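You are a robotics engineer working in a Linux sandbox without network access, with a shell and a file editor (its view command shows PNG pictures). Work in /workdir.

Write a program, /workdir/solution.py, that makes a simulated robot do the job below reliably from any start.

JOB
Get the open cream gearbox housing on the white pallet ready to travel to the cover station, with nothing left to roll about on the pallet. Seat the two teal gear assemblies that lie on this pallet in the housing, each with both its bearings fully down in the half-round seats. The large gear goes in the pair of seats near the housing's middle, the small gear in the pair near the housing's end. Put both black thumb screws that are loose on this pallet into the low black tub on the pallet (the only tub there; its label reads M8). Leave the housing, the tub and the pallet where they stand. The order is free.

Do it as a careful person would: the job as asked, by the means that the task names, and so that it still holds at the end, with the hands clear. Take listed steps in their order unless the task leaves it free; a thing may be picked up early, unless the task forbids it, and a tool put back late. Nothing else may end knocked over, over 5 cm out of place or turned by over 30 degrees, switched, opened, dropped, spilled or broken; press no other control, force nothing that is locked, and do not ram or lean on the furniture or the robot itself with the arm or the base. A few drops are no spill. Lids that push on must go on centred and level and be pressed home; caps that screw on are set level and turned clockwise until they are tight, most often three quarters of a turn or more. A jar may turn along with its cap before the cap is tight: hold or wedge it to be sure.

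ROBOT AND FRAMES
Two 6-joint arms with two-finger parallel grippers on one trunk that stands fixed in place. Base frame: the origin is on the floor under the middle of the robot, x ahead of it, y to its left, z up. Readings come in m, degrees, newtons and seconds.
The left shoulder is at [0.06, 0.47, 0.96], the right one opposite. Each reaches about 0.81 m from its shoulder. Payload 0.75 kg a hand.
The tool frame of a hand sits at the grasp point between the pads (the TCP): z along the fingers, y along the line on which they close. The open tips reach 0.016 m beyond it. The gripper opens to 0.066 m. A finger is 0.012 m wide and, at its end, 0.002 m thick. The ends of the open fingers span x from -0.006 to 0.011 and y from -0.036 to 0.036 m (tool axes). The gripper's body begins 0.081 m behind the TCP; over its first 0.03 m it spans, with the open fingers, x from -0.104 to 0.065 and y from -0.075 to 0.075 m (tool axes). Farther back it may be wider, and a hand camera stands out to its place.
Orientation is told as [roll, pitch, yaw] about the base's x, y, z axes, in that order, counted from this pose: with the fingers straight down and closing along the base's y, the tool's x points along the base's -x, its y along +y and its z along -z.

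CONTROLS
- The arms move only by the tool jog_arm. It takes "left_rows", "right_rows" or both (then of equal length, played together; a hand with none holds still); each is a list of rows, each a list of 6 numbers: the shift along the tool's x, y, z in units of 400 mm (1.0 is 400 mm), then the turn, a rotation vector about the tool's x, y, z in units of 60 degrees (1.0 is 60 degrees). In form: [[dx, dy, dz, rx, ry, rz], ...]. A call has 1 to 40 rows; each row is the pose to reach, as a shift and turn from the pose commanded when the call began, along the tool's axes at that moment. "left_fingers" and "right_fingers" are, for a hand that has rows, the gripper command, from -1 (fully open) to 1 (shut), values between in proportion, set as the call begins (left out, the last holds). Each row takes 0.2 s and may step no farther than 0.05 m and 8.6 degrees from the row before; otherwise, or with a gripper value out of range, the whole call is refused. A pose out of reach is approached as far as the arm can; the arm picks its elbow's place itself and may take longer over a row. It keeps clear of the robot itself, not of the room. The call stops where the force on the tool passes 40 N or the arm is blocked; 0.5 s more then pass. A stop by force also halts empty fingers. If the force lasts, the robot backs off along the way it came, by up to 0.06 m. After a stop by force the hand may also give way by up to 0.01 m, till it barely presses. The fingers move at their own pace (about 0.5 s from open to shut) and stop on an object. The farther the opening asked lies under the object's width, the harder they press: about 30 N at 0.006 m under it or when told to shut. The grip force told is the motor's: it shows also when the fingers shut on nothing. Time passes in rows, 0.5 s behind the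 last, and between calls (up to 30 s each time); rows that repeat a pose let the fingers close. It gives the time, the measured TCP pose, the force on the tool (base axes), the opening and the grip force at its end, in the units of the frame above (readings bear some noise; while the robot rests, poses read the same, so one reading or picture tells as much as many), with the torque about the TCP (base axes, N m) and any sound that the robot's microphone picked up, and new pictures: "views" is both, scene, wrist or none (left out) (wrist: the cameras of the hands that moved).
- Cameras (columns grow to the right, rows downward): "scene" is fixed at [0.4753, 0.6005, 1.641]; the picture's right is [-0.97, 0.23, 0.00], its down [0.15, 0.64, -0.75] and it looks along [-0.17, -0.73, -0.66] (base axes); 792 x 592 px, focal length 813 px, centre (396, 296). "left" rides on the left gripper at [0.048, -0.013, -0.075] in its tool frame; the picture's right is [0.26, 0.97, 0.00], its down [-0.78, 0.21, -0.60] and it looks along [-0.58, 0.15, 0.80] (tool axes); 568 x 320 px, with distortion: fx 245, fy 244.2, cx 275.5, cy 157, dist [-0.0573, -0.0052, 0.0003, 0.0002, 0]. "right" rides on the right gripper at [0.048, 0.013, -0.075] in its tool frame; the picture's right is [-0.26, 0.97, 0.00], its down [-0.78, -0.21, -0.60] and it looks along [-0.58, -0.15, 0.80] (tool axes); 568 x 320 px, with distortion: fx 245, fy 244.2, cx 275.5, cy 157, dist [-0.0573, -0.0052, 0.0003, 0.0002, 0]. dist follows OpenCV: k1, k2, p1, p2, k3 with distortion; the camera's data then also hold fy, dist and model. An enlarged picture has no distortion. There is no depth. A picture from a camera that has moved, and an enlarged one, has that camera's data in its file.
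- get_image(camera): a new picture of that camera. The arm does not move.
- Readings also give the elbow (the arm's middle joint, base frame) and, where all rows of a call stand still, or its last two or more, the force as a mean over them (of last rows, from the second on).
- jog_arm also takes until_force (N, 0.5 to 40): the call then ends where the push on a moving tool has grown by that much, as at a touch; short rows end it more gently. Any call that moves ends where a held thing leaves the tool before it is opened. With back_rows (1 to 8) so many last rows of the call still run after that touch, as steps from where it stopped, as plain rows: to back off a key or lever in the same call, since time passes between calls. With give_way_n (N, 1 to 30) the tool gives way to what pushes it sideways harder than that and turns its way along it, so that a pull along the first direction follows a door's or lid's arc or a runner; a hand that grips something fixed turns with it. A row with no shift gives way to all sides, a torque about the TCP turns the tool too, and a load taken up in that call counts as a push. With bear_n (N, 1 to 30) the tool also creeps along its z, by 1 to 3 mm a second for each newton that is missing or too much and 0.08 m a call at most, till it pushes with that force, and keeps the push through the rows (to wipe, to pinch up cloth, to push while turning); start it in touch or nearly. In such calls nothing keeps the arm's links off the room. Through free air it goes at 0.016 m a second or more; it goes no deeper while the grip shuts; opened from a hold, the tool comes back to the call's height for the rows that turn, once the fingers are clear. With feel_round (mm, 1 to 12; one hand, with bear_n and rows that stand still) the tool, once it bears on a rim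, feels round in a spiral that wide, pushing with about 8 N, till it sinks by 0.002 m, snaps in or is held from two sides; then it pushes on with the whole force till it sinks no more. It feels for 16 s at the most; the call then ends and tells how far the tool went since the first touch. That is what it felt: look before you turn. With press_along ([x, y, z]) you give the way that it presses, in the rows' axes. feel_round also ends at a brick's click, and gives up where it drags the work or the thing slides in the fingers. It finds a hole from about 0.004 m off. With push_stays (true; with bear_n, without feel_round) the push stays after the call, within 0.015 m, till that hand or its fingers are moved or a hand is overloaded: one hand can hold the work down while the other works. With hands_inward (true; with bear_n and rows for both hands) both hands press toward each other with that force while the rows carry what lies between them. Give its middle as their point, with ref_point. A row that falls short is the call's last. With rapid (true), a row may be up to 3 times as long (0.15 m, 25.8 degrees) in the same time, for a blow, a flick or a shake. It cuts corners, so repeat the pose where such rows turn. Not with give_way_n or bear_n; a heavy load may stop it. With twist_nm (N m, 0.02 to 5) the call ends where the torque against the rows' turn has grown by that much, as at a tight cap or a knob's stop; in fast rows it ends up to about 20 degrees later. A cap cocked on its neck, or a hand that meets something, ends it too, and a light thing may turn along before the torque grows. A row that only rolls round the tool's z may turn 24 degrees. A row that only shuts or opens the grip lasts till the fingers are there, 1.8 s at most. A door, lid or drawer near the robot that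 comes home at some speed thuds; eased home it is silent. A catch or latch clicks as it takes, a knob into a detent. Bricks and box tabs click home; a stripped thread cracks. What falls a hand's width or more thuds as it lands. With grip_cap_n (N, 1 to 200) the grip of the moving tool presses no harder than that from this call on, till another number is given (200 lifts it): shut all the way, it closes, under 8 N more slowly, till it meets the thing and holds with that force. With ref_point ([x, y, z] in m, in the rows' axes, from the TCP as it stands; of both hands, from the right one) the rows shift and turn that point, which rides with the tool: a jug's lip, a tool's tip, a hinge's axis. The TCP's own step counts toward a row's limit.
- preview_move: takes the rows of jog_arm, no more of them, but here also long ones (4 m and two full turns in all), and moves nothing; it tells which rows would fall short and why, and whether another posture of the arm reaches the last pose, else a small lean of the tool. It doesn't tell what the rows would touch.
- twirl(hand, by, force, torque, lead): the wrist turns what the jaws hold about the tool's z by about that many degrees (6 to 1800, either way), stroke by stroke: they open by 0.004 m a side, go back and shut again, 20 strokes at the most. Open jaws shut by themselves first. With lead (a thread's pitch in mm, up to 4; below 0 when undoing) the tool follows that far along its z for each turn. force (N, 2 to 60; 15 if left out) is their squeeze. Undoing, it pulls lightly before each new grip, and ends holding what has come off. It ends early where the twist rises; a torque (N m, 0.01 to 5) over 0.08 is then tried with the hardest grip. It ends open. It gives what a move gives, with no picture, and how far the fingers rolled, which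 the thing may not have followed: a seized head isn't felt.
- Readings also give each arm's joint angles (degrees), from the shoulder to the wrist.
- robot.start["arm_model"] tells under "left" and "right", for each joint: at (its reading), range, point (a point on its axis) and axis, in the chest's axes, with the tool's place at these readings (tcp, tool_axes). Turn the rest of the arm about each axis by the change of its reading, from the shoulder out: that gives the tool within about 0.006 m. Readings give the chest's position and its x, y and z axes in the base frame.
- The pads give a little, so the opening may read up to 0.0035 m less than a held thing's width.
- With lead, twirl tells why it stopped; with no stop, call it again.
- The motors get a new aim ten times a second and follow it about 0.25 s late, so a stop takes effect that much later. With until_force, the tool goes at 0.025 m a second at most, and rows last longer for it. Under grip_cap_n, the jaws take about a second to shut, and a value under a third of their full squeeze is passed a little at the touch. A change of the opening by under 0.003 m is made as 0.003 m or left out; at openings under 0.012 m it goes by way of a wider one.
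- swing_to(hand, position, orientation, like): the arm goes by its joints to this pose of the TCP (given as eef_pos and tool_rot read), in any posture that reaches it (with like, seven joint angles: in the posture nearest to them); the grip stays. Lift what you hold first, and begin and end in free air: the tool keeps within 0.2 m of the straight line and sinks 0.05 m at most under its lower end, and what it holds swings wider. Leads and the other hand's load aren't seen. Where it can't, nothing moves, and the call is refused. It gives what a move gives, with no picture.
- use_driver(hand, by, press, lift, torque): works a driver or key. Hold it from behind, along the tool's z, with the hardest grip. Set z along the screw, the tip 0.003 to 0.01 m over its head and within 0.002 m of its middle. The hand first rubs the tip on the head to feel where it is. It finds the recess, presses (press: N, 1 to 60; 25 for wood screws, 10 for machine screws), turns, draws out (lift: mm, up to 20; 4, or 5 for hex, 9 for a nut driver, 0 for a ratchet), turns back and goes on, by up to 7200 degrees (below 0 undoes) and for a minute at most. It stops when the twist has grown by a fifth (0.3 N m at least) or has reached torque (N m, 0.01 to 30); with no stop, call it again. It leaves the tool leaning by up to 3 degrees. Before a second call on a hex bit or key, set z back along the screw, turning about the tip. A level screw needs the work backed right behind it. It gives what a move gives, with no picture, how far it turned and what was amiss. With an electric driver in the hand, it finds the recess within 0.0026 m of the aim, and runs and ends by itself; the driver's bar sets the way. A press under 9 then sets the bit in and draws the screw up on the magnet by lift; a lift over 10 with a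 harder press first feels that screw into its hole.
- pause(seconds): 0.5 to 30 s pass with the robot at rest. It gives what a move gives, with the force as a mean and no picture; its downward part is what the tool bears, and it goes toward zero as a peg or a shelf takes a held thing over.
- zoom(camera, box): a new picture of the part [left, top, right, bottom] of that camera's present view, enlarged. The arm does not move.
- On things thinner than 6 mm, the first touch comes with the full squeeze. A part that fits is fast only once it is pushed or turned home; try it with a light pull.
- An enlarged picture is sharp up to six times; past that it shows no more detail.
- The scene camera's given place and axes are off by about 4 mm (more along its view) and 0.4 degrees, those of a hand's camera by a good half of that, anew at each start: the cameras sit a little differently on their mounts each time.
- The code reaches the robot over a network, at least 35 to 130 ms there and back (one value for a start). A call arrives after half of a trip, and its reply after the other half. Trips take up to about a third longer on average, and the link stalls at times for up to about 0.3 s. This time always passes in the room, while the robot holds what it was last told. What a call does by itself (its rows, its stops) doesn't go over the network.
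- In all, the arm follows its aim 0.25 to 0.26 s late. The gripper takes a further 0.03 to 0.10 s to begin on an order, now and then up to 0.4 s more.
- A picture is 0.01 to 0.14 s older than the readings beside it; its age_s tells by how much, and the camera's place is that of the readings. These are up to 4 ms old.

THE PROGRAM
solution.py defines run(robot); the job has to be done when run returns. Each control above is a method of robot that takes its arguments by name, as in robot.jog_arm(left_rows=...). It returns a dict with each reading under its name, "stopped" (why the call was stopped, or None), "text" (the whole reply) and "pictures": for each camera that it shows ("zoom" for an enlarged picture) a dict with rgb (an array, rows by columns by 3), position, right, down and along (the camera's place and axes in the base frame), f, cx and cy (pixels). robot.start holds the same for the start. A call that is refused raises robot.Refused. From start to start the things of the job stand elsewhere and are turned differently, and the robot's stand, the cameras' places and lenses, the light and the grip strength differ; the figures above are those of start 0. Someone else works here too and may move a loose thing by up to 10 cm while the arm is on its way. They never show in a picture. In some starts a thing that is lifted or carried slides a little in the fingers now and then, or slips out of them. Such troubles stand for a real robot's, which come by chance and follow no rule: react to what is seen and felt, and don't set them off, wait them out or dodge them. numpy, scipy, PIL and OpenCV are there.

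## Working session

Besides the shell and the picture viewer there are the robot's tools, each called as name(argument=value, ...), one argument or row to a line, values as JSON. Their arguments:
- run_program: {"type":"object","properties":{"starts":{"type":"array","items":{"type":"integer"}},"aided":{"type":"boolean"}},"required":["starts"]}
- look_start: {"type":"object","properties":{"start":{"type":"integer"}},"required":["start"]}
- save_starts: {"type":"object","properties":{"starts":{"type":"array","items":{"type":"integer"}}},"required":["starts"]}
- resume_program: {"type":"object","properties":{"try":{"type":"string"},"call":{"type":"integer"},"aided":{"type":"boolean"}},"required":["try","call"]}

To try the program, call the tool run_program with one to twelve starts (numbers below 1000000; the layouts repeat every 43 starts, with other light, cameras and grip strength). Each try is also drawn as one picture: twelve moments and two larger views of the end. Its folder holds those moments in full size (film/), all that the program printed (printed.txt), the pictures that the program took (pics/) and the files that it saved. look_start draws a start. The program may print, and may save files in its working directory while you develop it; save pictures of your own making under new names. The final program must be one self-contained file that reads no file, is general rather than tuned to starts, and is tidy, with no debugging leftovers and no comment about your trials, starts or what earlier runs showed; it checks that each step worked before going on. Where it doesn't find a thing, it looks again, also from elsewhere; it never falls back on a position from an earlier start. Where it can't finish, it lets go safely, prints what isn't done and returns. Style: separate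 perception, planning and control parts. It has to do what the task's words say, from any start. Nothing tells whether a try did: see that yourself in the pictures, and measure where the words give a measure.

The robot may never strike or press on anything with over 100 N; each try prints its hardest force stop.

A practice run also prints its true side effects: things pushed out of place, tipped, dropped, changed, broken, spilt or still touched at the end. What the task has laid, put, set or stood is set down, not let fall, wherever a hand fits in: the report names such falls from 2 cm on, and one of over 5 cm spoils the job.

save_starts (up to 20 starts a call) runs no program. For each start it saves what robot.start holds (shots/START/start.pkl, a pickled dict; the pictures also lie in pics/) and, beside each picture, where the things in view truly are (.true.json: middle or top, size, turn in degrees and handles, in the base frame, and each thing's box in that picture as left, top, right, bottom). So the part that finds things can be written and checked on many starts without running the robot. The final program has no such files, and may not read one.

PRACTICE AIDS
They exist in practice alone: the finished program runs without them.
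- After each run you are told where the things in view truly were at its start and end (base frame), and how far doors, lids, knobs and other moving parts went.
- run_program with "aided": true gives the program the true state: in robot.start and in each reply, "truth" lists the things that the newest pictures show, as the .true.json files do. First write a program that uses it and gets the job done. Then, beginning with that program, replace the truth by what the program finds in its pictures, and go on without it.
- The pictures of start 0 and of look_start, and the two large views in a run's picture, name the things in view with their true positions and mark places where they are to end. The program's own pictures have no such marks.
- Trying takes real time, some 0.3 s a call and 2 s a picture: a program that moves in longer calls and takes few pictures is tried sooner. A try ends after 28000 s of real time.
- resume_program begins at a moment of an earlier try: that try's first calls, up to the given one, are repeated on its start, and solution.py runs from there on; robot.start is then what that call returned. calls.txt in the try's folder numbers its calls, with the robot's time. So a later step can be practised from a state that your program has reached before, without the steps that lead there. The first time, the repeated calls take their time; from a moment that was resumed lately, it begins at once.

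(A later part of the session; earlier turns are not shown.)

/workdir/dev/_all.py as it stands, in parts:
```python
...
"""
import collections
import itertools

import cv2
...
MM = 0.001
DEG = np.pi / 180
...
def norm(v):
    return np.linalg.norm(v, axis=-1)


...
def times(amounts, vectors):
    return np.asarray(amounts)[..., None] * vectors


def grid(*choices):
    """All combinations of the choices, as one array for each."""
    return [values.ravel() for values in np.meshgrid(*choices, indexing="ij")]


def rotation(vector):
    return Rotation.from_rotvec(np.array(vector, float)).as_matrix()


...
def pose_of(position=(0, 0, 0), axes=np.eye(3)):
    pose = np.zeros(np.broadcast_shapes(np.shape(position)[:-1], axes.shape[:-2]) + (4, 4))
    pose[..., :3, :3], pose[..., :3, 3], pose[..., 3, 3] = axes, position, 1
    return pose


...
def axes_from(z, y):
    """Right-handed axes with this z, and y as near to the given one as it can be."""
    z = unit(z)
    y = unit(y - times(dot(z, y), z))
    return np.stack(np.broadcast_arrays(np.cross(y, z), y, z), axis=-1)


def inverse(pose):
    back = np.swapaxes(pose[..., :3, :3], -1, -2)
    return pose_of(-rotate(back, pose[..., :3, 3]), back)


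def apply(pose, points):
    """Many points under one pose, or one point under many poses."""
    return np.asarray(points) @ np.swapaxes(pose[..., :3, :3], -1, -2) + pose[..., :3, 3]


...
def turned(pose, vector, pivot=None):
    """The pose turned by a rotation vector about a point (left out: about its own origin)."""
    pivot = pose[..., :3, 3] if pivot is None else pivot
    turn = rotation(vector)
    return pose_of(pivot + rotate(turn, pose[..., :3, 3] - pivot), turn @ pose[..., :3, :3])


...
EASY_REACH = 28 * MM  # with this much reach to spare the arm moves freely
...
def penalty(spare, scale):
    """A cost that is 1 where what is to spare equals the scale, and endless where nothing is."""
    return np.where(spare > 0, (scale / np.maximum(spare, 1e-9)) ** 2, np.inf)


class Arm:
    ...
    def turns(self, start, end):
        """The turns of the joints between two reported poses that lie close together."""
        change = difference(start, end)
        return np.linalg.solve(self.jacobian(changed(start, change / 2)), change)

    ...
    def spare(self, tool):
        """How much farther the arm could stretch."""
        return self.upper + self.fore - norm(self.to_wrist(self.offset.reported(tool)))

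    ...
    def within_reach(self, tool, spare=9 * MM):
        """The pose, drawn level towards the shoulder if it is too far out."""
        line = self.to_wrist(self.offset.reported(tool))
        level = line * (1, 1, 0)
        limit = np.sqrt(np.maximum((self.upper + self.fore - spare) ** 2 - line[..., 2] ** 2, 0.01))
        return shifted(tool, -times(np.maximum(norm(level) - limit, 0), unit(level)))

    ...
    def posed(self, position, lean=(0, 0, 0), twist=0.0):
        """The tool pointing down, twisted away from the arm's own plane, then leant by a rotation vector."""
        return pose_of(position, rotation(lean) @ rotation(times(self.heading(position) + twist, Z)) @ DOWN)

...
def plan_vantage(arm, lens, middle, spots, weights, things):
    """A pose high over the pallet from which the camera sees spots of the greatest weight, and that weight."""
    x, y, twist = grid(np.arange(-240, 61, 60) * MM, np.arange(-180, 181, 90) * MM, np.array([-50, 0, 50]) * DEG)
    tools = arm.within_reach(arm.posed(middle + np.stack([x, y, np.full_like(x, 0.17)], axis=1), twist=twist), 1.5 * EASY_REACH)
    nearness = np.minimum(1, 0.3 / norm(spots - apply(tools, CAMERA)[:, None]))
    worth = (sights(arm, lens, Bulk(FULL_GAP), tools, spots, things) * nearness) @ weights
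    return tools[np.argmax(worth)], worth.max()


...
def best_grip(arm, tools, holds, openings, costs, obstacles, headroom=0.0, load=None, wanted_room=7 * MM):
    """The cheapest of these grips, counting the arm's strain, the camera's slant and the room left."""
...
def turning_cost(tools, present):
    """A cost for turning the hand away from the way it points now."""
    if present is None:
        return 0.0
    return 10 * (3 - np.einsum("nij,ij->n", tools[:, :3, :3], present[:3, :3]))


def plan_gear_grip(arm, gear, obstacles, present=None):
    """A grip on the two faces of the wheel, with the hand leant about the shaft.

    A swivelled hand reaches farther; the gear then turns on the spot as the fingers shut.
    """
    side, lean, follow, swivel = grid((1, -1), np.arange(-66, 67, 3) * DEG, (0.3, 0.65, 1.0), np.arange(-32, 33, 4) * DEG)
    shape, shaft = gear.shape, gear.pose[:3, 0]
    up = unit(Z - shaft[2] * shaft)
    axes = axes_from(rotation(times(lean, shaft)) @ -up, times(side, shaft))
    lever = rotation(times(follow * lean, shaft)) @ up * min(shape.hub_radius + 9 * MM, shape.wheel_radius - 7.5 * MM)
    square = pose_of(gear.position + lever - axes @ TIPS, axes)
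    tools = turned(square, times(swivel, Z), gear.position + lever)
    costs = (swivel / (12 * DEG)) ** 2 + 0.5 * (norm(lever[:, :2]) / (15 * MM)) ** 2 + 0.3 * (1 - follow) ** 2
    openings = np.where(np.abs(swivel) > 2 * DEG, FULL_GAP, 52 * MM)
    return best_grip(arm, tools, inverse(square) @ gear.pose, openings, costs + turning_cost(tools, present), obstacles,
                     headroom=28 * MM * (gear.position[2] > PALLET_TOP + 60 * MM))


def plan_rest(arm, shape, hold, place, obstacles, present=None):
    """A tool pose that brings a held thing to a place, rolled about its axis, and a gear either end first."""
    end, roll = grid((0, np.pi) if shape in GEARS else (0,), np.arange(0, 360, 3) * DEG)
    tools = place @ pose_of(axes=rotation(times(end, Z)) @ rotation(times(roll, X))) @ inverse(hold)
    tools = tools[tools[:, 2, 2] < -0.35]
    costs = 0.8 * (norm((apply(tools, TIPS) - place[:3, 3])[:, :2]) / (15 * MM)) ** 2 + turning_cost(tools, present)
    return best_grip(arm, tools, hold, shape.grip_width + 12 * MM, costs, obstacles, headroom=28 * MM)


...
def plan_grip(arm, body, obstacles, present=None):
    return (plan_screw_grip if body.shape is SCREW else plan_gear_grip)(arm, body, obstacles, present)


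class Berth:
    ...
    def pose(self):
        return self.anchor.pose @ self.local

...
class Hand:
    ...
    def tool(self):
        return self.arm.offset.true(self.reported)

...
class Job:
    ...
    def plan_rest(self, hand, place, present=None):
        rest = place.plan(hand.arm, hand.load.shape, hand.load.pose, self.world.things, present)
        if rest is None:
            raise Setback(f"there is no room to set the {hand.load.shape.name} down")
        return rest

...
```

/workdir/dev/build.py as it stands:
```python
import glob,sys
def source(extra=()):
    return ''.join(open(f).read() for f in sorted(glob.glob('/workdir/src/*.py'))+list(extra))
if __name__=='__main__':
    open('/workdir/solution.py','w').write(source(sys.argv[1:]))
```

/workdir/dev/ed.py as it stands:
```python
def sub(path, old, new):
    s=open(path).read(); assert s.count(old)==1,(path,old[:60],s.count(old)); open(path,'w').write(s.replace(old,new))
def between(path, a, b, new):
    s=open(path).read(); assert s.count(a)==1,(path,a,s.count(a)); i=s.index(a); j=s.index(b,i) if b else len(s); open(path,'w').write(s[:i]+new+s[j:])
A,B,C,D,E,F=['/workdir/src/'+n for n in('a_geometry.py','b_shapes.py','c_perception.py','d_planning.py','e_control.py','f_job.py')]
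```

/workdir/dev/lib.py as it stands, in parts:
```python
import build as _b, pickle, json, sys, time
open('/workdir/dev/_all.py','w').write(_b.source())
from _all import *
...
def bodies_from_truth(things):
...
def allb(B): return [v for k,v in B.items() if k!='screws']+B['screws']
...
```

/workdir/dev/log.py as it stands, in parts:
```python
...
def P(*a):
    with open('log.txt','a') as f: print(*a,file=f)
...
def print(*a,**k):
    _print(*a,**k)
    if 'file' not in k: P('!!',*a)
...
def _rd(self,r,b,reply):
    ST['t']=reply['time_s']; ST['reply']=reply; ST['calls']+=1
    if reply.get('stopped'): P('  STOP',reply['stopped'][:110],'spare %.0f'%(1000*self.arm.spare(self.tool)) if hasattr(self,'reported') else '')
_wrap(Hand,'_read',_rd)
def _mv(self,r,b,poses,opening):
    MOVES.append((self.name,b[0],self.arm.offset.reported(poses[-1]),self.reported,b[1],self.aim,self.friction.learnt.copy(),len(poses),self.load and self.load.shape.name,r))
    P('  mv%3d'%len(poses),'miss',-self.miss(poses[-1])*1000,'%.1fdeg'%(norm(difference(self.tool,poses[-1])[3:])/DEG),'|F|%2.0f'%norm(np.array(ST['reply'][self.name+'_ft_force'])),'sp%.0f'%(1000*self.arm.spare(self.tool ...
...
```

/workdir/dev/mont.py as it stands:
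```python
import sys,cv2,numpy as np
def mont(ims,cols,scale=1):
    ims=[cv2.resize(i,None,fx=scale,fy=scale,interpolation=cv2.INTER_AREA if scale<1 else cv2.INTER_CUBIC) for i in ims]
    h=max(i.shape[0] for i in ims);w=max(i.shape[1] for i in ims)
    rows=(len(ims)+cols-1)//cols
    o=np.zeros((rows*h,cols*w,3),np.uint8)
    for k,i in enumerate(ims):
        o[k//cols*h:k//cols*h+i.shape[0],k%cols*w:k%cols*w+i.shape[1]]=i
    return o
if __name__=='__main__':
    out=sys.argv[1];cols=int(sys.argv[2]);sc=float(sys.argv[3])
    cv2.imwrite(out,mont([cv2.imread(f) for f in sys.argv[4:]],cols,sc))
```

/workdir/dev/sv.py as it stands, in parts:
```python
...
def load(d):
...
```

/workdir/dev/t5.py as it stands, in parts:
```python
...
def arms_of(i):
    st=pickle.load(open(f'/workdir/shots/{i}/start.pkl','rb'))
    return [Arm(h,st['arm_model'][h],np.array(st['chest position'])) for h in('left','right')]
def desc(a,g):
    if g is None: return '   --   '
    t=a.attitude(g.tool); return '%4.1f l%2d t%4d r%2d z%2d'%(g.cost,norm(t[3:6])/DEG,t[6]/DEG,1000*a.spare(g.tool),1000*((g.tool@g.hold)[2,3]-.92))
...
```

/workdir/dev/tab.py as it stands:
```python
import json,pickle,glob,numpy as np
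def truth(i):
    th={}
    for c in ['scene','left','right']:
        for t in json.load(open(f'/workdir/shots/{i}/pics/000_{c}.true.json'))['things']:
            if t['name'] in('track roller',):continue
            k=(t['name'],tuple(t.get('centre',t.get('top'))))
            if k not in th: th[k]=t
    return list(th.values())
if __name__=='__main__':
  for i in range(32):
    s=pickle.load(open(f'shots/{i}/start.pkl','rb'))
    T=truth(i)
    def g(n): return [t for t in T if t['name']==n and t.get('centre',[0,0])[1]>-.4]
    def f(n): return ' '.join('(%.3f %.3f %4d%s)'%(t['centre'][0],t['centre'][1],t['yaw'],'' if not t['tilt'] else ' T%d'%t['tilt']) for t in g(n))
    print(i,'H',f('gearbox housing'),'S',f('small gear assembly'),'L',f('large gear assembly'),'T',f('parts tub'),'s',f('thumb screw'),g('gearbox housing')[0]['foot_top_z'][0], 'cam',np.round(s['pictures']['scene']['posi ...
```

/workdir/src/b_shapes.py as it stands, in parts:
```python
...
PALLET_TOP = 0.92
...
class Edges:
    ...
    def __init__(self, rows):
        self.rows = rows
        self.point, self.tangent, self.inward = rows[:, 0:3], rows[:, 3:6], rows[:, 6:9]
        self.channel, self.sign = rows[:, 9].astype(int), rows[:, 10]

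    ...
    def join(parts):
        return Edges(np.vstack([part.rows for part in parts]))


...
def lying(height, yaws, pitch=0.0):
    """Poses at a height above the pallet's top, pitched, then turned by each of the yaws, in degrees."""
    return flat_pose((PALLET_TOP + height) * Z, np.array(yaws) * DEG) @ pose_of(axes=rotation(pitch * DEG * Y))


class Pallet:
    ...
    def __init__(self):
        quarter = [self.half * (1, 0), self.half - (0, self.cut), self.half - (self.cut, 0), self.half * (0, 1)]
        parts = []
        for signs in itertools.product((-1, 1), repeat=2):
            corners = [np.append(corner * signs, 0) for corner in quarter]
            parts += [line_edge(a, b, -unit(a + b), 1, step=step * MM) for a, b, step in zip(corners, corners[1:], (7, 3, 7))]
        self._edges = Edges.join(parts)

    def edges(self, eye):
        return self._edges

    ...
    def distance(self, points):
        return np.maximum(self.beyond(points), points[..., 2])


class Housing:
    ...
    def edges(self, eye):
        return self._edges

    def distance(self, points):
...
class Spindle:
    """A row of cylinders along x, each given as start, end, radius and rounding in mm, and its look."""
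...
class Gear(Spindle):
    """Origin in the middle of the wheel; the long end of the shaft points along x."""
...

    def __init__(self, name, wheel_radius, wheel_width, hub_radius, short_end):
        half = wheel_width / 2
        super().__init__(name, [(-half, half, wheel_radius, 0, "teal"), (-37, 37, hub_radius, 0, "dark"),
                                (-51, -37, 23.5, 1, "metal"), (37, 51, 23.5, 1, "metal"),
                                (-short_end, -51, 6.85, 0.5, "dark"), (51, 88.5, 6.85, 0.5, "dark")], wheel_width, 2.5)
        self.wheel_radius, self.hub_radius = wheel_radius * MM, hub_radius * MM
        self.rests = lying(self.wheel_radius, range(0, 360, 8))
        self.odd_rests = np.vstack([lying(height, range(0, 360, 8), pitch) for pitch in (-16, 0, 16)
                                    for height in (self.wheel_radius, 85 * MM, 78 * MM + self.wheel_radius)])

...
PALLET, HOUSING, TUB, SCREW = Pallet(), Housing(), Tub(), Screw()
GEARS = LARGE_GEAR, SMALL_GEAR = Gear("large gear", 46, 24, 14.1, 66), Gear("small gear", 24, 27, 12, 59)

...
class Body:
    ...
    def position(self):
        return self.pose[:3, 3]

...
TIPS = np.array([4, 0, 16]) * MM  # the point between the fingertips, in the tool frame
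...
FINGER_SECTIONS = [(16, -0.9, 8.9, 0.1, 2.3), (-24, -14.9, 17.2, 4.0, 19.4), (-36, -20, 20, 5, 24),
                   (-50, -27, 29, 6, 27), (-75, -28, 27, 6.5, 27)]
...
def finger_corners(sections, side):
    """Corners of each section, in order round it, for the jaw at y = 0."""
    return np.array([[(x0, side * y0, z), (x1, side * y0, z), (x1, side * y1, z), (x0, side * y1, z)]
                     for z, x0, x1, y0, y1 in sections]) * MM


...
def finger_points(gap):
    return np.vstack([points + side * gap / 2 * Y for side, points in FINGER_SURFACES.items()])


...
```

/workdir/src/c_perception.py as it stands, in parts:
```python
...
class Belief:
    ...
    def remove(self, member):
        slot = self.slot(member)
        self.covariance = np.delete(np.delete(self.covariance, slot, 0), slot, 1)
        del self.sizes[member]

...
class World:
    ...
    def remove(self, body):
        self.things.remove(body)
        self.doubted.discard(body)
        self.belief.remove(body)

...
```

View /tmp/m.png

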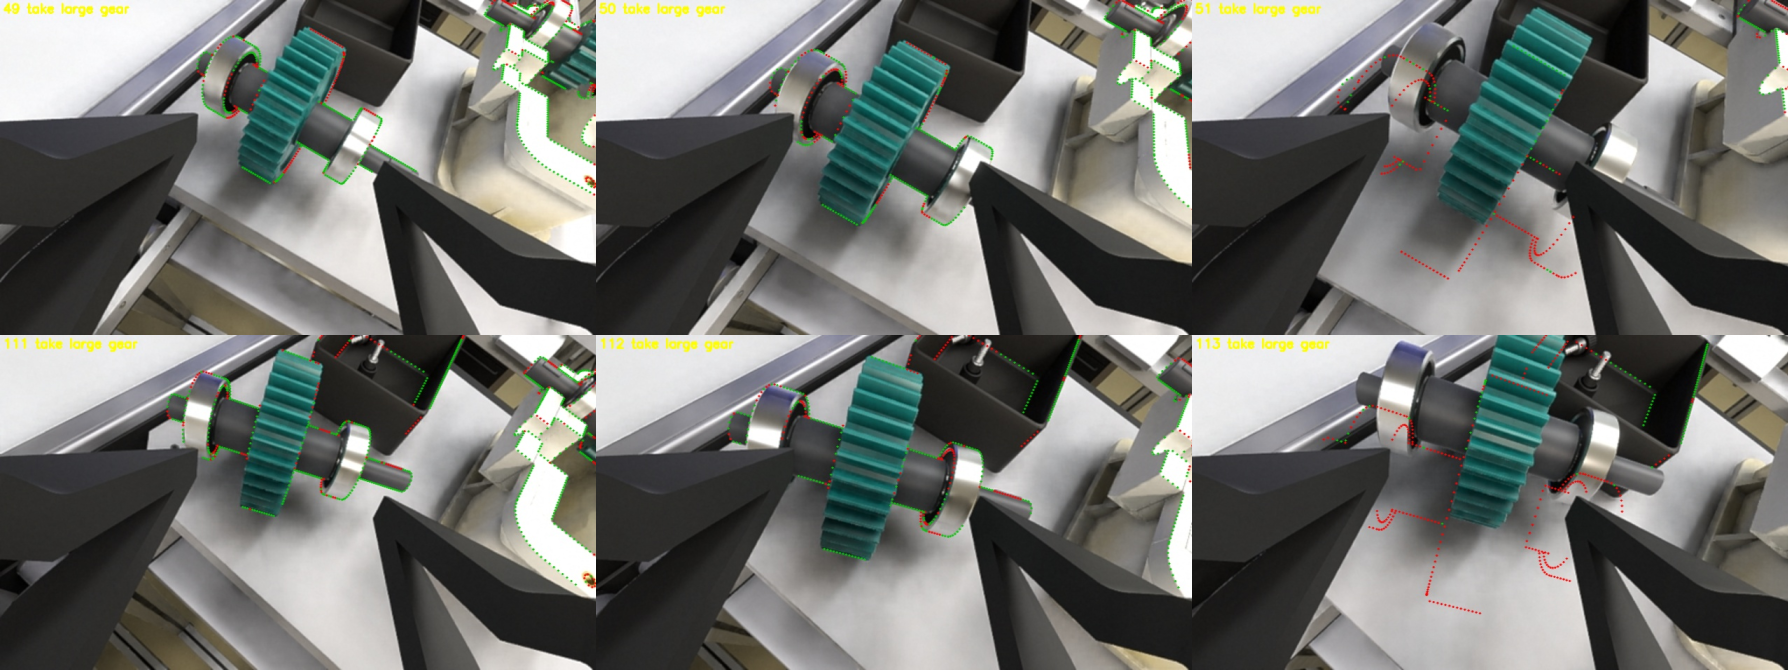

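```bash
cd /workdir && cat dev/mv.py; cat > dev/u6.py <<'EOF'
from lib import *
R,M=pickle.load(open(sys.argv[1]+'/rec.pkl','rb')); lo,hi=int(sys.argv[2]),int(sys.argv[3])
np.set_printoptions(precision=2,suppress=True,linewidth=250,formatter={'float':lambda x:'%5.2f'%x})
for i,(n,s,g,e,a0,a1,L,k,load,ok,*r) in enumerate(M):
    if n!='left' or not lo<=i<hi: continue
    A=ARMS[n]
    print(i,'%2d'%k,(load or '-')[:1],'ok ' if ok else 'STP','sp%3.0f'%(1000*A.spare(e)),'ask',A.turns(s,g)[:3]/DEG,'miss',A.turns(g,e)[:3]/DEG,'lag',A.turns(e,a1)[:3]/DEG,'L-',L[0,:3]/DEG,'L+',L[1,:3]/DEG)
EOF
cd dev; grep -c "  mv" ../runs/015_start2/log.txt; head -454 ../runs/015_start2/log.txt | grep -c "  mv"; python u6.py ../runs/015_start2 150 235
```

```text
from lib import *
from t5 import arms_of
d=sys.argv[1]; REC,M=pickle.load(open(d+'/rec.pkl','rb')); A={a.name:a for a in arms_of(4)}
for k,(h,a,g,b,aim0,aim1,learnt,n,load,ok) in enumerate(M):
    if len(sys.argv)>2 and (load or '')[:5]!=sys.argv[2]: continue
    if n>8: continue
    R=A[h]; ask=R.turns(a,g)/DEG; got=R.turns(a,b)/DEG; l0=R.turns(a,aim0)/DEG; l1=R.turns(b,aim1)/DEG
    print('%3d'%k,'%d'%n,' | '.join('%5.2f %5.2f %5.2f'%(ask[j],got[j],l1[j]) for j in range(5)),(difference(g,b)[:3]*1000).round(1))
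456
187
150 17 l STP sp 33 ask [-16.31 -16.66  8.47] miss [16.52 16.67 -6.77] lag [ 0.00  0.00  0.00] L- [ 0.59 -1.84  0.03] L+ [ 0.78  0.60 -0.09]
151 18 l STP sp 32 ask [-16.52 -16.67  6.77] miss [16.24 16.73 -6.80] lag [ 0.00  0.00  0.00] L- [ 0.59 -1.84  0.03] L+ [ 0.78  0.60 -0.09]
152 18 l STP sp 32 ask [-16.24 -16.73  6.80] miss [17.36 16.67 -7.18] lag [ 0.00  0.00  0.00] L- [ 0.59 -1.84  0.03] L+ [ 0.78  0.60 -0.09]
153 18 l STP sp 34 ask [-17.36 -16.67  7.18] miss [17.09 16.49 -6.09] lag [ 0.00  0.00  0.00] L- [ 0.59 -1.84  0.03] L+ [ 0.78  0.60 -0.09]
154 18 l STP sp 34 ask [-17.09 -16.49  6.09] miss [17.14 16.54 -6.00] lag [ 0.00  0.00  0.00] L- [ 0.59 -1.84  0.03] L+ [ 0.78  0.60 -0.09]
155 18 l STP sp 34 ask [-17.14 -16.54  6.00] miss [17.13 16.50 -5.84] lag [ 0.00  0.00  0.00] L- [ 0.59 -1.84  0.03] L+ [ 0.78  0.60 -0.09]
156 18 l STP sp 35 ask [-17.13 -16.50  5.84] miss [17.02 16.40 -5.40] lag [ 0.00  0.00  0.00] L- [ 0.59 -1.84  0.03] L+ [ 0.78  0.60 -0.09]
157  7 l STP sp 28 ask [ 1.22 -1.32 -4.36] miss [ 1.02  1.06  0.07] lag [ 0.00  0.00  0.00] L- [ 0.59 -1.84  0.03] L+ [ 0.78  0.60 -0.09]
158  3 l STP sp 27 ask [-1.02 -1.06 -0.07] miss [ 0.37  0.82 -0.66] lag [ 0.00  0.00  0.00] L- [ 0.59 -1.84  0.03] L+ [ 0.78  0.60 -0.09]
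159  2 l STP sp 28 ask [-0.37 -0.82  0.66] miss [ 0.38  0.66 -0.18] lag [ 0.00  0.00  0.00] L- [ 0.59 -1.84  0.03] L+ [ 0.78  0.60 -0.09]
160  1 l STP sp 29 ask [-0.38 -0.66  0.18] miss [ 0.29  0.57  0.57] lag [ 0.00  0.00  0.00] L- [ 0.59 -1.84  0.03] L+ [ 0.78  0.60 -0.09]
161  2 l ok  sp 28 ask [-0.29 -0.57 -0.57] miss [ 0.32  0.21 -0.17] lag [-0.23 -4.03 -0.41] L- [-0.08 -1.67  0.15] L+ [ 0.78  0.67 -0.04]
162  2 l ok  sp 27 ask [-0.05  1.37 -0.02] miss [-0.12  0.32 -0.10] lag [-0.20  0.78 -0.35] L- [-0.08 -1.77  0.15] L+ [ 0.78  0.45 -0.04]
163 19 l ok  sp 32 ask [ 0.12 -0.21  3.73] miss [ 0.96  0.52 -0.42] lag [-0.21 -2.20  0.53] L- [-0.08 -1.77  0.15] L+ [ 0.78  0.45 -0.04]
164  5 l STP sp 29 ask [-0.01 -2.05 -2.49] miss [-0.06  1.73  0.73] lag [ 0.00  0.00  0.00] L- [-0.08 -1.77  0.15] L+ [ 0.78  0.45 -0.04]
165  4 l STP sp 32 ask [ 0.06 -1.73 -0.73] miss [ 0.37  1.69  2.58] lag [ 0.00  0.00  0.00] L- [-0.08 -1.77  0.15] L+ [ 0.78  0.45 -0.04]
166  5 l STP sp 29 ask [-0.37 -1.69 -2.58] miss [-0.23  1.44  0.45] lag [ 0.00  0.00  0.00] L- [-0.08 -1.77  0.15] L+ [ 0.78  0.45 -0.04]
167  3 l STP sp 31 ask [ 0.23 -1.44 -0.45] miss [ 0.59  1.36  1.68] lag [ 0.00  0.00  0.00] L- [-0.08 -1.77  0.15] L+ [ 0.78  0.45 -0.04]
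168  4 l ok  sp 28 ask [-0.59 -1.36 -1.68] miss [-0.37 -1.80 -0.04] lag [ 0.14 -2.40 -0.43] L- [ 0.18 -0.54  0.17] L+ [ 0.89  0.98 -0.03]
169  3 l ok  sp 27 ask [ 0.37  1.80  0.04] miss [ 0.75  1.33 -0.55] lag [ 0.29  0.08  0.24] L- [ 0.18 -0.94  0.17] L+ [ 0.89  0.05 -0.03]
170  2 l STP sp 28 ask [-0.75 -1.33  0.55] miss [ 0.33  1.04  0.01] lag [ 0.00  0.00  0.00] L- [ 0.18 -0.94  0.17] L+ [ 0.89  0.05 -0.03]
171  2 l STP sp 29 ask [-0.33 -1.04 -0.01] miss [ 0.32  0.95  0.95] lag [ 0.00  0.00  0.00] L- [ 0.18 -0.94  0.17] L+ [ 0.89  0.05 -0.03]
172  3 l ok  sp 28 ask [-0.32 -0.95 -0.95] miss [ 0.20 -0.96  0.06] lag [-0.17 -2.40 -0.50] L- [ 0.18 -0.28  0.12] L+ [ 0.89  0.33 -0.05]
173  9 l ok  sp 67 ask [ 1.68 -13.89 18.81] miss [ 0.98 -0.19  0.53] lag [ 0.06 -1.88 -0.43] L- [ 0.18 -0.28  0.12] L+ [ 0.89  0.33 -0.05]
174  6 l ok  sp 30 ask [-4.43 14.17 -18.75] miss [ 0.13 -0.44  1.09] lag [-0.10  0.95 -1.31] L- [ 0.18 -0.28  0.12] L+ [ 0.89  0.33 -0.05]
175  2 l ok  sp 26 ask [ 0.13  2.90 -2.74] miss [ 0.99 -0.25  0.64] lag [ 0.05  1.00 -1.14] L- [ 0.18 -0.21 -0.34] L+ [ 0.89  0.50 -0.25]
176  2 l ok  sp 25 ask [-0.97  0.07 -0.14] miss [ 0.08  0.26 -0.64] lag [-0.06  0.72 -0.45] L- [ 0.12 -0.21 -0.34] L+ [ 0.86  0.50 -0.25]
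177  1 l ok  sp 25 ask [-0.07  0.02 -0.03] miss [ 0.05 -0.06  0.10] lag [-0.09  0.96 -0.82] L- [ 0.12 -0.21 -0.34] L+ [ 0.86  0.50 -0.25]
178  1 l ok  sp 23 ask [-0.06  0.02 -0.03] miss [ 0.08  0.77 -1.15] lag [-0.15  0.19  0.21] L- [ 0.12 -0.21 -0.34] L+ [ 0.86  0.50 -0.25]
179 19 l ok  sp 32 ask [-0.10 -0.79  4.99] miss [ 0.16 -0.36  0.36] lag [-0.16 -2.07 -0.46] L- [ 0.12 -0.21 -0.34] L+ [ 0.86  0.50 -0.25]
180  2 l ok  sp 35 ask [-0.18  0.35  1.72] miss [ 0.01 -0.13  0.48] lag [-0.12  1.05 -0.33] L- [ 0.12 -0.21 -0.48] L+ [ 0.86  0.50 -0.58]
181  2 - ok  sp 30 ask [-0.00 -0.25 -2.22] miss [ 0.02  0.21 -0.96] lag [-0.12 -1.65 -0.12] L- [ 0.12 -0.21  0.19] L+ [ 0.86  0.50 -0.30]
182  6 - ok  sp 44 ask [ 1.85 -5.71  7.40] miss [ 0.88 -1.14  0.11] lag [ 0.14 -1.15 -0.25] L- [ 0.12 -0.21  0.19] L+ [ 0.86  0.50 -0.30]
183  8 - ok  sp 69 ask [ 0.66 -10.37 12.10] miss [ 0.99 -0.70 -0.32] lag [ 0.03 -1.28  0.18] L- [ 0.12 -0.21  0.19] L+ [ 0.86  0.50 -0.30]
184 34 - ok  sp187 ask [42.41 -51.76 29.46] miss [ 3.60  0.10  0.79] lag [-0.85 -0.14 -0.94] L- [ 0.12 -0.21  0.19] L+ [ 0.86  0.50 -0.30]
187 34 - ok  sp 82 ask [-47.20 56.40 -24.46] miss [-0.73 -0.09  0.70] lag [ 0.70  1.09 -0.60] L- [ 0.12 -0.18 -0.02] L+ [ 0.86  0.57 -0.79]
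188  7 - ok  sp 60 ask [-1.82  6.96 -8.76] miss [-0.80  0.21  0.11] lag [ 0.77  0.56 -0.61] L- [ 0.12 -0.18 -0.02] L+ [ 0.86  0.57 -0.79]
189  3 - ok  sp 45 ask [-0.81  5.09 -6.87] miss [-0.83  0.28  0.32] lag [ 0.80  0.72 -0.94] L- [ 0.70 -0.26 -0.24] L+ [ 1.11  0.37 -0.88]
190  2 - ok  sp 40 ask [ 0.46  1.18 -2.32] miss [ 0.25  0.38 -0.30] lag [ 0.85  0.42 -0.54] L- [ 0.57 -0.38 -0.03] L+ [ 0.82  0.11 -0.79]
191  1 - ok  sp 40 ask [-0.07  0.01 -0.01] miss [-0.27  0.06 -0.10] lag [ 0.69  0.19 -0.41] L- [ 0.57 -0.38 -0.03] L+ [ 0.82  0.11 -0.79]
192  1 - ok  sp 40 ask [ 0.29 -0.01  0.01] miss [ 0.10 -0.01 -0.01] lag [ 0.85 -0.13 -0.50] L- [ 0.57 -0.38 -0.03] L+ [ 0.82  0.11 -0.79]
193  2 - ok  sp 37 ask [-0.00 -0.41 -1.93] miss [ 0.05 -0.77  0.36] lag [ 0.75 -2.07 -0.99] L- [ 0.57  0.15 -0.28] L+ [ 0.82  0.33 -0.90]
194  1 - ok  sp 36 ask [-0.05  0.77 -0.36] miss [ 0.00  0.02 -0.15] lag [ 0.42  0.74 -0.73] L- [ 0.57  0.14 -0.28] L+ [ 0.82  0.32 -0.90]
195  6 - ok  sp 28 ask [-0.01 -1.62 -4.69] miss [-0.25 -0.57  0.30] lag [ 0.67 -1.71 -1.18] L- [ 0.57  0.53 -0.49] L+ [ 0.82  0.49 -0.99]
196 35 - ok  sp185 ask [46.48 -65.10 41.76] miss [ 2.21  0.54  0.25] lag [-0.85  0.16 -1.09] L- [ 0.57  0.53 -0.49] L+ [ 0.82  0.49 -0.99]
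199 23 - ok  sp 43 ask [-72.07 55.56 -43.26] miss [-0.68 -0.34  0.59] lag [ 0.85  1.12 -1.43] L- [ 0.57  0.53 -0.49] L+ [ 0.82  0.49 -0.99]
200 23 - ok  sp188 ask [69.64 -55.73 43.10] miss [ 1.98 -0.04  0.84] lag [-0.85  1.21 -1.68] L- [ 0.57  0.53 -0.49] L+ [ 0.82  0.49 -0.99]
204 22 - ok  sp 42 ask [-61.03 54.08 -44.61] miss [-0.20  0.13 -0.30] lag [ 0.62  0.65 -0.54] L- [ 0.57  0.53 -0.49] L+ [ 0.82  0.49 -0.99]
205 21 - ok  sp186 ask [59.16 -53.65 43.88] miss [ 2.15  0.40  0.31] lag [-0.85  0.54 -1.15] L- [ 0.57  0.53 -0.49] L+ [ 0.82  0.49 -0.99]
208 37 - ok  sp 67 ask [-50.72 57.89 -24.89] miss [ 0.07  0.83 -1.16] lag [ 0.36  0.14  0.57] L- [ 0.57  0.29 -0.14] L+ [ 0.82 -0.09 -0.17]
209  7 - ok  sp 46 ask [-2.01  7.49 -9.78] miss [-0.13 -0.38  0.33] lag [ 0.55  0.48 -0.82] L- [ 0.57  0.29 -0.14] L+ [ 0.82 -0.09 -0.17]
210  4 - ok  sp 26 ask [-1.17  6.91 -9.61] miss [-0.01  0.44 -1.16] lag [ 0.44 -0.12  0.42] L- [ 0.58  0.16  0.67] L+ [ 0.83 -0.39  0.17]
211  1 - ok  sp 22 ask [-0.28  1.47 -1.76] miss [-0.10  0.45 -1.22] lag [ 0.53 -0.44  1.29] L- [ 0.58  0.02  1.52] L+ [ 0.83 -0.71  0.54]
212  4 l ok  sp 20 ask [-0.01 -2.64 -0.37] miss [-0.07  2.31 -0.56] lag [ 0.57 -4.17  1.43] L- [ 0.58 -2.74  1.52] L+ [ 0.83 -1.19  0.54]
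213  4 l STP sp 20 ask [ 0.07 -2.31  0.56] miss [-0.05  2.26 -0.40] lag [ 0.00  0.00  0.00] L- [ 0.58 -2.74  1.52] L+ [ 0.83 -1.19  0.54]
214  4 l STP sp 23 ask [ 0.05 -2.26  0.40] miss [-0.00  1.02  2.05] lag [ 0.00  0.00  0.00] L- [ 0.58 -2.74  1.52] L+ [ 0.83 -1.19  0.54]
215  4 l STP sp 21 ask [ 0.00 -1.02 -2.05] miss [ 0.13  1.02  0.26] lag [ 0.00  0.00  0.00] L- [ 0.58 -2.74  1.52] L+ [ 0.83 -1.19  0.54]
216  3 l STP sp 22 ask [-0.13 -1.02 -0.26] miss [-0.05  0.96  0.78] lag [ 0.00  0.00  0.00] L- [ 0.58 -2.74  1.52] L+ [ 0.83 -1.19  0.54]
217  3 l STP sp 22 ask [ 0.05 -0.96 -0.78] miss [ 0.28  1.00  1.05] lag [ 0.00  0.00  0.00] L- [ 0.58 -2.74  1.52] L+ [ 0.83 -1.19  0.54]
218  3 l STP sp 23 ask [-0.28 -1.00 -1.05] miss [ 0.27  0.93  1.58] lag [ 0.00  0.00  0.00] L- [ 0.58 -2.74  1.52] L+ [ 0.83 -1.19  0.54]
219  4 l STP sp 21 ask [-0.27 -0.93 -1.58] miss [ 0.23  0.92  0.43] lag [ 0.00  0.00  0.00] L- [ 0.58 -2.74  1.52] L+ [ 0.83 -1.19  0.54]
220  3 l STP sp 22 ask [-0.23 -0.92 -0.43] miss [ 0.19  0.92  0.94] lag [ 0.00  0.00  0.00] L- [ 0.58 -2.74  1.52] L+ [ 0.83 -1.19  0.54]
221 95 l STP sp 21 ask [ 4.46 -1.58  8.48] miss [-2.93 -0.20 -5.44] lag [ 0.00  0.00  0.00] L- [ 0.58 -2.74  1.52] L+ [ 0.83 -1.19  0.54]
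222 82 l STP sp 22 ask [ 2.93  0.20  5.44] miss [-1.91  0.11 -4.40] lag [ 0.00  0.00  0.00] L- [ 0.58 -2.74  1.52] L+ [ 0.83 -1.19  0.54]
223 69 l STP sp 22 ask [ 1.91 -0.11  4.40] miss [-1.89  0.02 -3.88] lag [ 0.00  0.00  0.00] L- [ 0.58 -2.74  1.52] L+ [ 0.83 -1.19  0.54]
224 69 l STP sp 24 ask [ 1.89 -0.02  3.88] miss [-1.54 -1.08 -2.38] lag [ 0.00  0.00  0.00] L- [ 0.58 -2.74  1.52] L+ [ 0.83 -1.19  0.54]
225 55 l ok  sp 29 ask [ 1.54  1.08  2.38] miss [ 0.97 -1.20  0.52] lag [ 0.01 -1.83  0.41] L- [ 0.29 -2.74  1.36] L+ [ 0.15 -1.19  0.17]
226  4 l ok  sp 29 ask [-0.83  2.65 -0.50] miss [ 0.12 -0.97  0.47] lag [ 0.02  0.18  0.09] L- [ 0.21 -2.45  0.69] L+ [ 0.11 -0.52  0.17]
227  2 l ok  sp 28 ask [-0.12  0.97 -0.47] miss [ 0.10 -0.24  0.23] lag [-0.04  0.12 -0.14] L- [ 0.11 -2.37  0.69] L+ [ 0.11 -0.35  0.17]
228 23 l ok  sp 33 ask [-0.10  1.00  2.16] miss [ 0.02 -0.34  0.61] lag [ 0.08  0.07 -0.28] L- [ 0.11 -2.37  0.44] L+ [ 0.11 -0.35 -0.43]
229  2 l ok  sp 33 ask [ 0.00  1.07 -0.09] miss [ 0.03 -0.40 -0.25] lag [ 0.06  0.44 -0.00] L- [ 0.11 -2.26  0.44] L+ [ 0.11 -0.07 -0.43]
230  1 l ok  sp 33 ask [-0.03  0.40  0.25] miss [ 0.02 -0.23 -0.03] lag [-0.06  0.55  0.00] L- [ 0.11 -2.26  0.44] L+ [ 0.11 -0.07 -0.43]
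231  1 l ok  sp 33 ask [-0.13  0.03 -0.04] miss [-0.06  0.01 -0.01] lag [ 0.01  0.53 -0.15] L- [ 0.11 -2.26  0.44] L+ [ 0.11 -0.07 -0.43]
232  2 - ok  sp 30 ask [-0.00 -0.64 -1.48] miss [-0.02 -2.55 -0.43] lag [ 0.04 -2.28  0.26] L- [ 0.11 -0.51  0.73] L+ [ 0.11  0.68 -0.30]
233  5 - ok  sp 30 ask [ 0.02  2.55  0.43] miss [ 0.23  0.52 -0.55] lag [ 0.04  0.55  0.67] L- [ 0.11 -0.66  0.73] L+ [ 0.11  0.31  0.26]
234 10 - ok  sp 48 ask [ 1.84 -6.50 10.01] miss [ 0.12  0.01 -0.04] lag [ 0.14  0.73  0.70] L- [ 0.07 -0.66  0.74] L+ [ 0.03  0.31  0.29]
```

```bash
cd /workdir && cat dev/t5.py; cat dev/build.py; cat dev/aid.py
```

```text
from lib import *
from tab import truth
def arms_of(i):
    st=pickle.load(open(f'/workdir/shots/{i}/start.pkl','rb'))
    return [Arm(h,st['arm_model'][h],np.array(st['chest position'])) for h in('left','right')]
def desc(a,g):
    if g is None: return '   --   '
    t=a.attitude(g.tool); return '%4.1f l%2d t%4d r%2d z%2d'%(g.cost,norm(t[3:6])/DEG,t[6]/DEG,1000*a.spare(g.tool),1000*((g.tool@g.hold)[2,3]-.92))
if __name__=='__main__':
  for i in map(int,sys.argv[1:]):
    B=bodies_from_truth(truth(i)); A=arms_of(i); t0=time.time(); H=B['housing']; out=[]
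    c=B['small'].position+[.05,-.135,0]; pal=Body(PALLET,pose_of([c[0],c[1],.92]))
    for s in B['screws']:
        obs=[b for b in allb(B) if b is not s]; sp=screw_stands(pal,H,obs)
        t=plan_transfer(A,s,Floor(B['tub']),sp,obs)
        out.append('s %s%s %4.1f %s'%(t.arm.name[0],'R' if t.place in sp else ' ',t.cost,desc(t.arm,t.rest)))
    obs=[H,B['tub']]
    for n,m in(('small','large'),('large','small')):
        st=[seat_of(H,B[m].shape)]*(n=='small')
        t=plan_transfer(A,B[n],seat_of(H,B[n].shape),st,obs+[B[m]])
        u=plan_transfer(A,B[m],seat_of(H,B[m].shape),[],obs+[Body(B[n].shape,seat_of(H,B[n].shape).pose)])
        out.append('%s %s%s %4.1f %4.1f'%(n[0].upper(),t.arm.name[0],'R' if t.place in st else ' ',t.cost,u.cost))
    print(i,' | '.join(out),'%.0fs'%(time.time()-t0),len(sp),flush=True)
import glob,sys
def source(extra=()):
    return ''.join(open(f).read() for f in sorted(glob.glob('/workdir/src/*.py'))+list(extra))
if __name__=='__main__':
    open('/workdir/solution.py','w').write(source(sys.argv[1:]))


# ---------------- aided survey
def _bodies(things):
    B=[]
    for t in things:
        n=t['name']
        if 'centre' not in t or t['centre'][1]<-.4 or 'yaw' not in t: continue
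        c=np.array(t['centre']); y=t['yaw']*DEG
        if n=='gearbox housing': B.append(Body(HOUSING,flat_pose(c+[0,0,.039],y+np.pi)))
        if n=='large gear assembly': B.append(Body(LARGE_GEAR,flat_pose(c,y)))
        if n=='small gear assembly': B.append(Body(SMALL_GEAR,flat_pose(c,y+np.pi)))
        if n=='parts tub': B.append(Body(TUB,flat_pose(c-[0,0,.026],y)))
        if n=='thumb screw':
            B.append(Body(SCREW,pose_of(c+[0,0,.0115],SCREW.rests[0,:3,:3])))
    return B
```

```bash
cd /workdir && cat > /tmp/e.py <<'EOF'
import sys; sys.path.insert(0,'/workdir/dev')
from ed import *
between(D,'def plan_gear_grip(','def plan_rest(','''@functools.cache
def gear_grips(shape):
    """Grips on the two faces of the wheel of a gear that lies level: tool poses in its frame, holds, openings, swivels, costs.

    The hand leans about the shaft. A swivelled hand reaches farther; the gear then turns on the spot as the fingers shut.
    """
    side, lean, follow, radius, swivel = grid((1, -1), np.arange(-66, 67, 3) * DEG, (0.3, 0.65, 1.0), shape.grip_radii, np.arange(-32, 33, 4) * DEG)
    axes = axes_from(rotation(times(lean, X)) @ -Z, times(side, X))
    lever = times(radius, rotation(times(follow * lean, X)) @ Z)
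    square = pose_of(lever - axes @ TIPS, axes)
    tools = turned(square, times(swivel, Z), lever)
    openings = np.array([46, 52, 58, 66]) * MM
    ends = [(way, np.linspace(*finger_corners(FINGER_SECTIONS[:2], way), 6).reshape(-1, 3)) for way in (-1, 1)]
    rooms = np.array([np.min([shape.discs.distance(apply(tools, point + way * opening / 2 * Y)) for way, points in ends for point in points], axis=0)
                      for opening in openings])
    costs = (penalty(rooms.max(axis=0), 6 * MM) + (swivel / (14 * DEG)) ** 2 + ((radius - radius.min()) / (10 * MM)) ** 2
             + 0.5 * (norm(lever[:, :2]) / (15 * MM)) ** 2 + 0.3 * (1 - follow) ** 2)
    return [values[costs < 30] for values in (tools, inverse(square), openings[rooms.argmax(axis=0)], swivel, costs)]


def plan_gear_grip(arm, gear, obstacles, present=None):
    tools, holds, openings, swivels, costs = gear_grips(gear.shape)
    level = pose_of(gear.position, axes_from(gear.pose[:3, 0], Z)[:, [2, 0, 1]])
    for swivel in set(swivels) - {0}:
        points = apply(turned(level, swivel * Z), gear.shape.surface)
        costs = costs + np.where(swivels == swivel, penalty(min(body.distance(points).min() for body in obstacles), 4 * MM), 0)
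    return best_grip(arm, level @ tools, holds @ inverse(level) @ gear.pose, openings, costs + turning_cost(level @ tools, present), obstacles,
                     headroom=28 * MM * (gear.position[2] > PALLET_TOP + 60 * MM))


''')
sub(A,'import collections\nimport itertools','import collections\nimport functools\nimport itertools')
between(B,'    def __init__(self, name, wheel_radius, wheel_width, hub_radius, short_end):','    def edges(self, eye):\n        """The outline, and','''    def __init__(self, name, wheel_radius, wheel_width, hub_radius, short_end, grip_radii):
        discs = [(-wheel_width / 2, wheel_width / 2, wheel_radius, 0, "teal"), (-51, -37, 23.5, 1, "metal"), (37, 51, 23.5, 1, "metal")]
        shaft = [(-37, 37, hub_radius, 0, "dark"), (-short_end, -51, 6.85, 0.5, "dark"), (51, 88.5, 6.85, 0.5, "dark")]
        super().__init__(name, discs + shaft, wheel_width, 2.5)
        self.discs = Spindle(name, discs, wheel_width, 2.5)
        self.grip_radii = np.array(grip_radii) * MM  # how far from the axis the fingertips may take the wheel
        self.rests = lying(wheel_radius * MM, range(0, 360, 8))
        self.odd_rests = np.vstack([lying(height * MM, range(0, 360, 8), pitch) for pitch in (-16, 0, 16)
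                                    for height in (wheel_radius, 85, 78 + wheel_radius)])

''')
sub(B,'GEARS = LARGE_GEAR, SMALL_GEAR = Gear("large gear", 46, 24, 14.1, 66), Gear("small gear", 24, 27, 12, 59)','LARGE_GEAR, SMALL_GEAR = Gear("large gear", 46, 24, 14.1, 66, (23, 28, 33)), Gear("small gear", 24, 27, 12, 59, (16.5,))\nGEARS = LARGE_GEAR, SMALL_GEAR')
EOF
python /tmp/e.py; grep -n "wheel_radius\|hub_radius" src/*.py | grep -v "^src/b_"; cat > dev/u7.py <<'EOF'
from t5 import *
t0=time.time(); gear_grips(LARGE_GEAR); gear_grips(SMALL_GEAR); print(time.time()-t0,len(gear_grips(LARGE_GEAR)[0]))
for i in range(32):
    B=bodies_from_truth(truth(i)); A=arms_of(i); out=[]
    for n in('large','small'):
        g=B[n]; obs=[b for b in allb(B) if b is not g and b.shape is not SCREW]
        if n=='large' and i in(2,3): obs.remove(B['small'])
        for a in A[:1]:
            if i==2: a.offset.values[9:12]=np.array([-8,-10,-6.5])*MM
            t0=time.time(); G=plan_grip(a,g,obs)
            if G is None: out.append('--'); continue
            rel=inverse(g.pose)@G.tool; tip=apply(inverse(G.hold),TIPS)
            out.append(desc(a,G)+' sw%3.0f r%2.0f op%2.0f room%4.1f %.1fs'%(np.arcsin(np.cross(g.pose[:3,0],(G.tool@G.hold)[:3,0])[2])/DEG,1000*norm(tip),1000*G.opening,1000*g.shape.discs.distance(apply(rel,finger_points(G.opening))).min(),time.time()-t0))
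    print('%2d'%i,(B['large'].position[:2]*1000).round(),' | '.join(out))
EOF
cd dev && python u7.py
```

```text
0.29793238639831543 13506
 0 [573. 103.]  1.3 l53 t 123 r40 z45 sw  0 r23 op46 room 9.3 0.0s |  0.6 l18 t 132 r111 z24 sw  0 r16 op46 room 8.5 0.0s
 1 [573. 103.]  1.3 l53 t 123 r40 z45 sw  0 r23 op46 room 9.3 0.0s |  0.6 l18 t 132 r111 z24 sw  0 r16 op46 room 8.5 0.0s
 2 [673. 102.]  6.9 l65 t 143 r26 z45 sw 24 r33 op52 room 6.1 0.0s |  0.8 l33 t 125 r59 z23 sw  0 r17 op46 room 8.4 0.0s
 3 [623. 152.]  2.1 l57 t 125 r34 z45 sw  8 r23 op46 room 6.4 0.0s |  0.7 l18 t 124 r96 z24 sw  0 r16 op46 room 8.5 0.0s
 4 [573. 103.]  1.3 l53 t 123 r40 z45 sw  0 r23 op46 room 9.3 0.0s |  0.6 l18 t 132 r111 z24 sw  0 r16 op46 room 8.5 0.0s
 5 [573. 102.]  1.3 l53 t 124 r39 z45 sw  0 r23 op46 room 9.3 0.0s |  0.6 l18 t 132 r111 z24 sw  0 r16 op46 room 8.5 0.0s
 6 [623. 153.]  2.2 l57 t 125 r35 z45 sw  8 r23 op46 room 6.4 0.0s |  0.7 l18 t 123 r97 z24 sw  0 r16 op46 room 8.5 0.0s
 7 [573. 102.]  1.3 l53 t 124 r40 z45 sw  0 r23 op46 room 9.3 0.0s |  0.6 l18 t 132 r111 z24 sw  0 r16 op46 room 8.5 0.0s
 8 [573. 102.]  1.3 l53 t 124 r39 z45 sw  0 r23 op46 room 9.3 0.0s |  0.6 l18 t 132 r111 z24 sw  0 r16 op46 room 8.5 0.0s
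 9 [573. 103.]  1.3 l53 t 123 r40 z45 sw  0 r23 op46 room 9.3 0.0s |  0.6 l18 t 132 r111 z24 sw  0 r16 op46 room 8.5 0.0s
10 [573. 102.]  1.3 l53 t 124 r39 z45 sw  0 r23 op46 room 9.3 0.0s |  0.6 l18 t 132 r111 z24 sw  0 r16 op46 room 8.5 0.0s
11 [573. 102.]  1.3 l53 t 124 r39 z45 sw  0 r23 op46 room 9.3 0.0s |  0.6 l18 t 132 r111 z24 sw  0 r16 op46 room 8.5 0.0s
12 [573. 203.]  0.9 l39 t 115 r45 z46 sw  0 r23 op46 room10.6 0.0s |  0.6 l18 t 122 r157 z23 sw  0 r17 op46 room 8.5 0.0s
13 [573. 153.]  1.0 l45 t 119 r43 z45 sw  0 r23 op46 room10.6 0.0s |  0.6 l18 t 127 r136 z24 sw  0 r16 op46 room 8.5 0.0s
14 [573. 103.]  1.3 l53 t 123 r40 z45 sw  0 r23 op46 room 9.3 0.0s |  0.6 l18 t 132 r111 z24 sw  0 r16 op46 room 8.5 0.0s
15 [623. 253.]  1.7 l53 t 113 r33 z45 sw  4 r23 op46 room 8.2 0.0s |  0.6 l18 t 113 r131 z24 sw  0 r16 op46 room 8.5 0.0s
16 [573. 103.]  1.3 l53 t 123 r40 z45 sw  0 r23 op46 room 9.3 0.0s |  0.6 l18 t 132 r111 z24 sw  0 r16 op46 room 8.5 0.0s
17 [623. 153.]  2.2 l57 t 125 r34 z45 sw  8 r23 op46 room 6.4 0.0s |  0.7 l18 t 123 r96 z24 sw  0 r16 op46 room 8.5 0.0s
18 [573. 203.]  0.9 l39 t 115 r45 z46 sw  0 r23 op46 room10.6 0.0s |  0.6 l18 t 122 r157 z23 sw  0 r17 op46 room 8.5 0.0s
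19 [573. 102.]  1.3 l53 t 124 r39 z45 sw  0 r23 op46 room 9.3 0.0s |  0.6 l18 t 132 r111 z24 sw  0 r16 op46 room 8.5 0.0s
20 [623. 153.]  2.2 l57 t 125 r35 z45 sw  8 r23 op46 room 6.4 0.0s |  0.7 l18 t 123 r97 z24 sw  0 r16 op46 room 8.5 0.0s
21 [623. 152.]  2.5 l57 t 125 r34 z45 sw  8 r23 op46 room 6.4 0.0s |  0.7 l18 t 124 r96 z24 sw  0 r16 op46 room 8.5 0.0s
22 [573. 102.]  1.3 l53 t 123 r39 z45 sw  0 r23 op46 room 9.3 0.0s |  0.6 l18 t 132 r111 z24 sw  0 r16 op46 room 8.5 0.0s
23 [573. 102.]  1.3 l53 t 124 r39 z45 sw  0 r23 op46 room 9.3 0.0s |  0.6 l18 t 132 r111 z24 sw  0 r16 op46 room 8.5 0.0s
24 [573. 103.]  1.3 l53 t 123 r40 z45 sw  0 r23 op46 room 9.3 0.0s |  0.6 l18 t 132 r111 z24 sw  0 r16 op46 room 8.5 0.0s
25 [623. 153.]  2.2 l57 t 125 r35 z45 sw  8 r23 op46 room 6.4 0.0s |  0.7 l18 t 123 r97 z24 sw  0 r16 op46 room 8.5 0.0s
26 [623. 253.]  1.7 l53 t 113 r33 z45 sw  4 r23 op46 room 8.2 0.0s |  0.6 l18 t 113 r130 z24 sw  0 r16 op46 room 8.5 0.0s
27 [573. 102.]  1.3 l53 t 124 r39 z45 sw  0 r23 op46 room 9.3 0.0s |  0.6 l18 t 132 r111 z24 sw  0 r16 op46 room 8.5 0.0s
28 [623. 153.]  2.2 l57 t 125 r35 z45 sw  8 r23 op46 room 6.4 0.0s |  0.7 l18 t 123 r97 z24 sw  0 r16 op46 room 8.5 0.0s
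29 [573. 153.]  1.0 l45 t 119 r42 z45 sw  0 r23 op46 room10.6 0.0s |  0.6 l18 t 127 r136 z24 sw  0 r16 op46 room 8.5 0.0s
30 [623. 152.]  2.2 l57 t 125 r34 z45 sw  8 r23 op46 room 6.4 0.0s |  0.7 l18 t 124 r96 z24 sw  0 r16 op46 room 8.5 0.0s
31 [573. 103.]  1.3 l53 t 123 r40 z45 sw  0 r23 op46 room 9.3 0.0s |  0.6 l18 t 132 r111 z24 sw  0 r16 op46 room 8.5 0.0s
```

```bash
cd /workdir && cat > /tmp/e.py <<'EOF'
import sys; sys.path.insert(0,'/workdir/dev')
from ed import *
sub(D,'''    x, y, twist = grid(np.arange(-240, 61, 60) * MM, np.arange(-180, 181, 90) * MM, np.array([-50, 0, 50]) * DEG)
    tools = arm.within_reach(arm.posed(middle + np.stack([x, y, np.full_like(x, 0.17)], axis=1), twist=twist), 1.5 * EASY_REACH)''','''    x, y, lean, twist = grid(np.arange(-210, 71, 70) * MM, np.arange(-180, 181, 90) * MM, (0, -25 * DEG), np.array([-50, 0, 50]) * DEG)
    tools = arm.within_reach(arm.posed(middle + np.stack([x, y, np.full_like(x, 0.17)], axis=1), times(lean, Y), twist), 1.5 * EASY_REACH)''')
sub('/workdir/dev/log.py',"self.load and self.load.shape.name,r))","self.load and self.load.shape.name,r,np.append(ST['reply'][self.name+'_ft_force'],ST['reply'][self.name+'_torque'])))")
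sub('/workdir/dev/log.py',"    if reply.get('stopped'): P('  STOP',reply['stopped'][:110],'spare %.0f'%(1000*self.arm.spare(self.tool)) if hasattr(self,'reported') else '')","    if reply.get('stopped'): P('  STOP',reply['stopped'][11:18],reply['stopped'][31:90].replace('the force on the tool passed its limit','force')[:30],'spare %.0f'%(1000*self.arm.spare(self.tool)) if hasattr(self,'reported') else ''); open('stop.txt','a').write(reply['text']+'\\n\\n')\n    if ST['t']>1000: raise RuntimeError('dev time cap')")
EOF
python /tmp/e.py; python dev/build.py dev/log.py dev/aid.py
```

```text
(no output)
```

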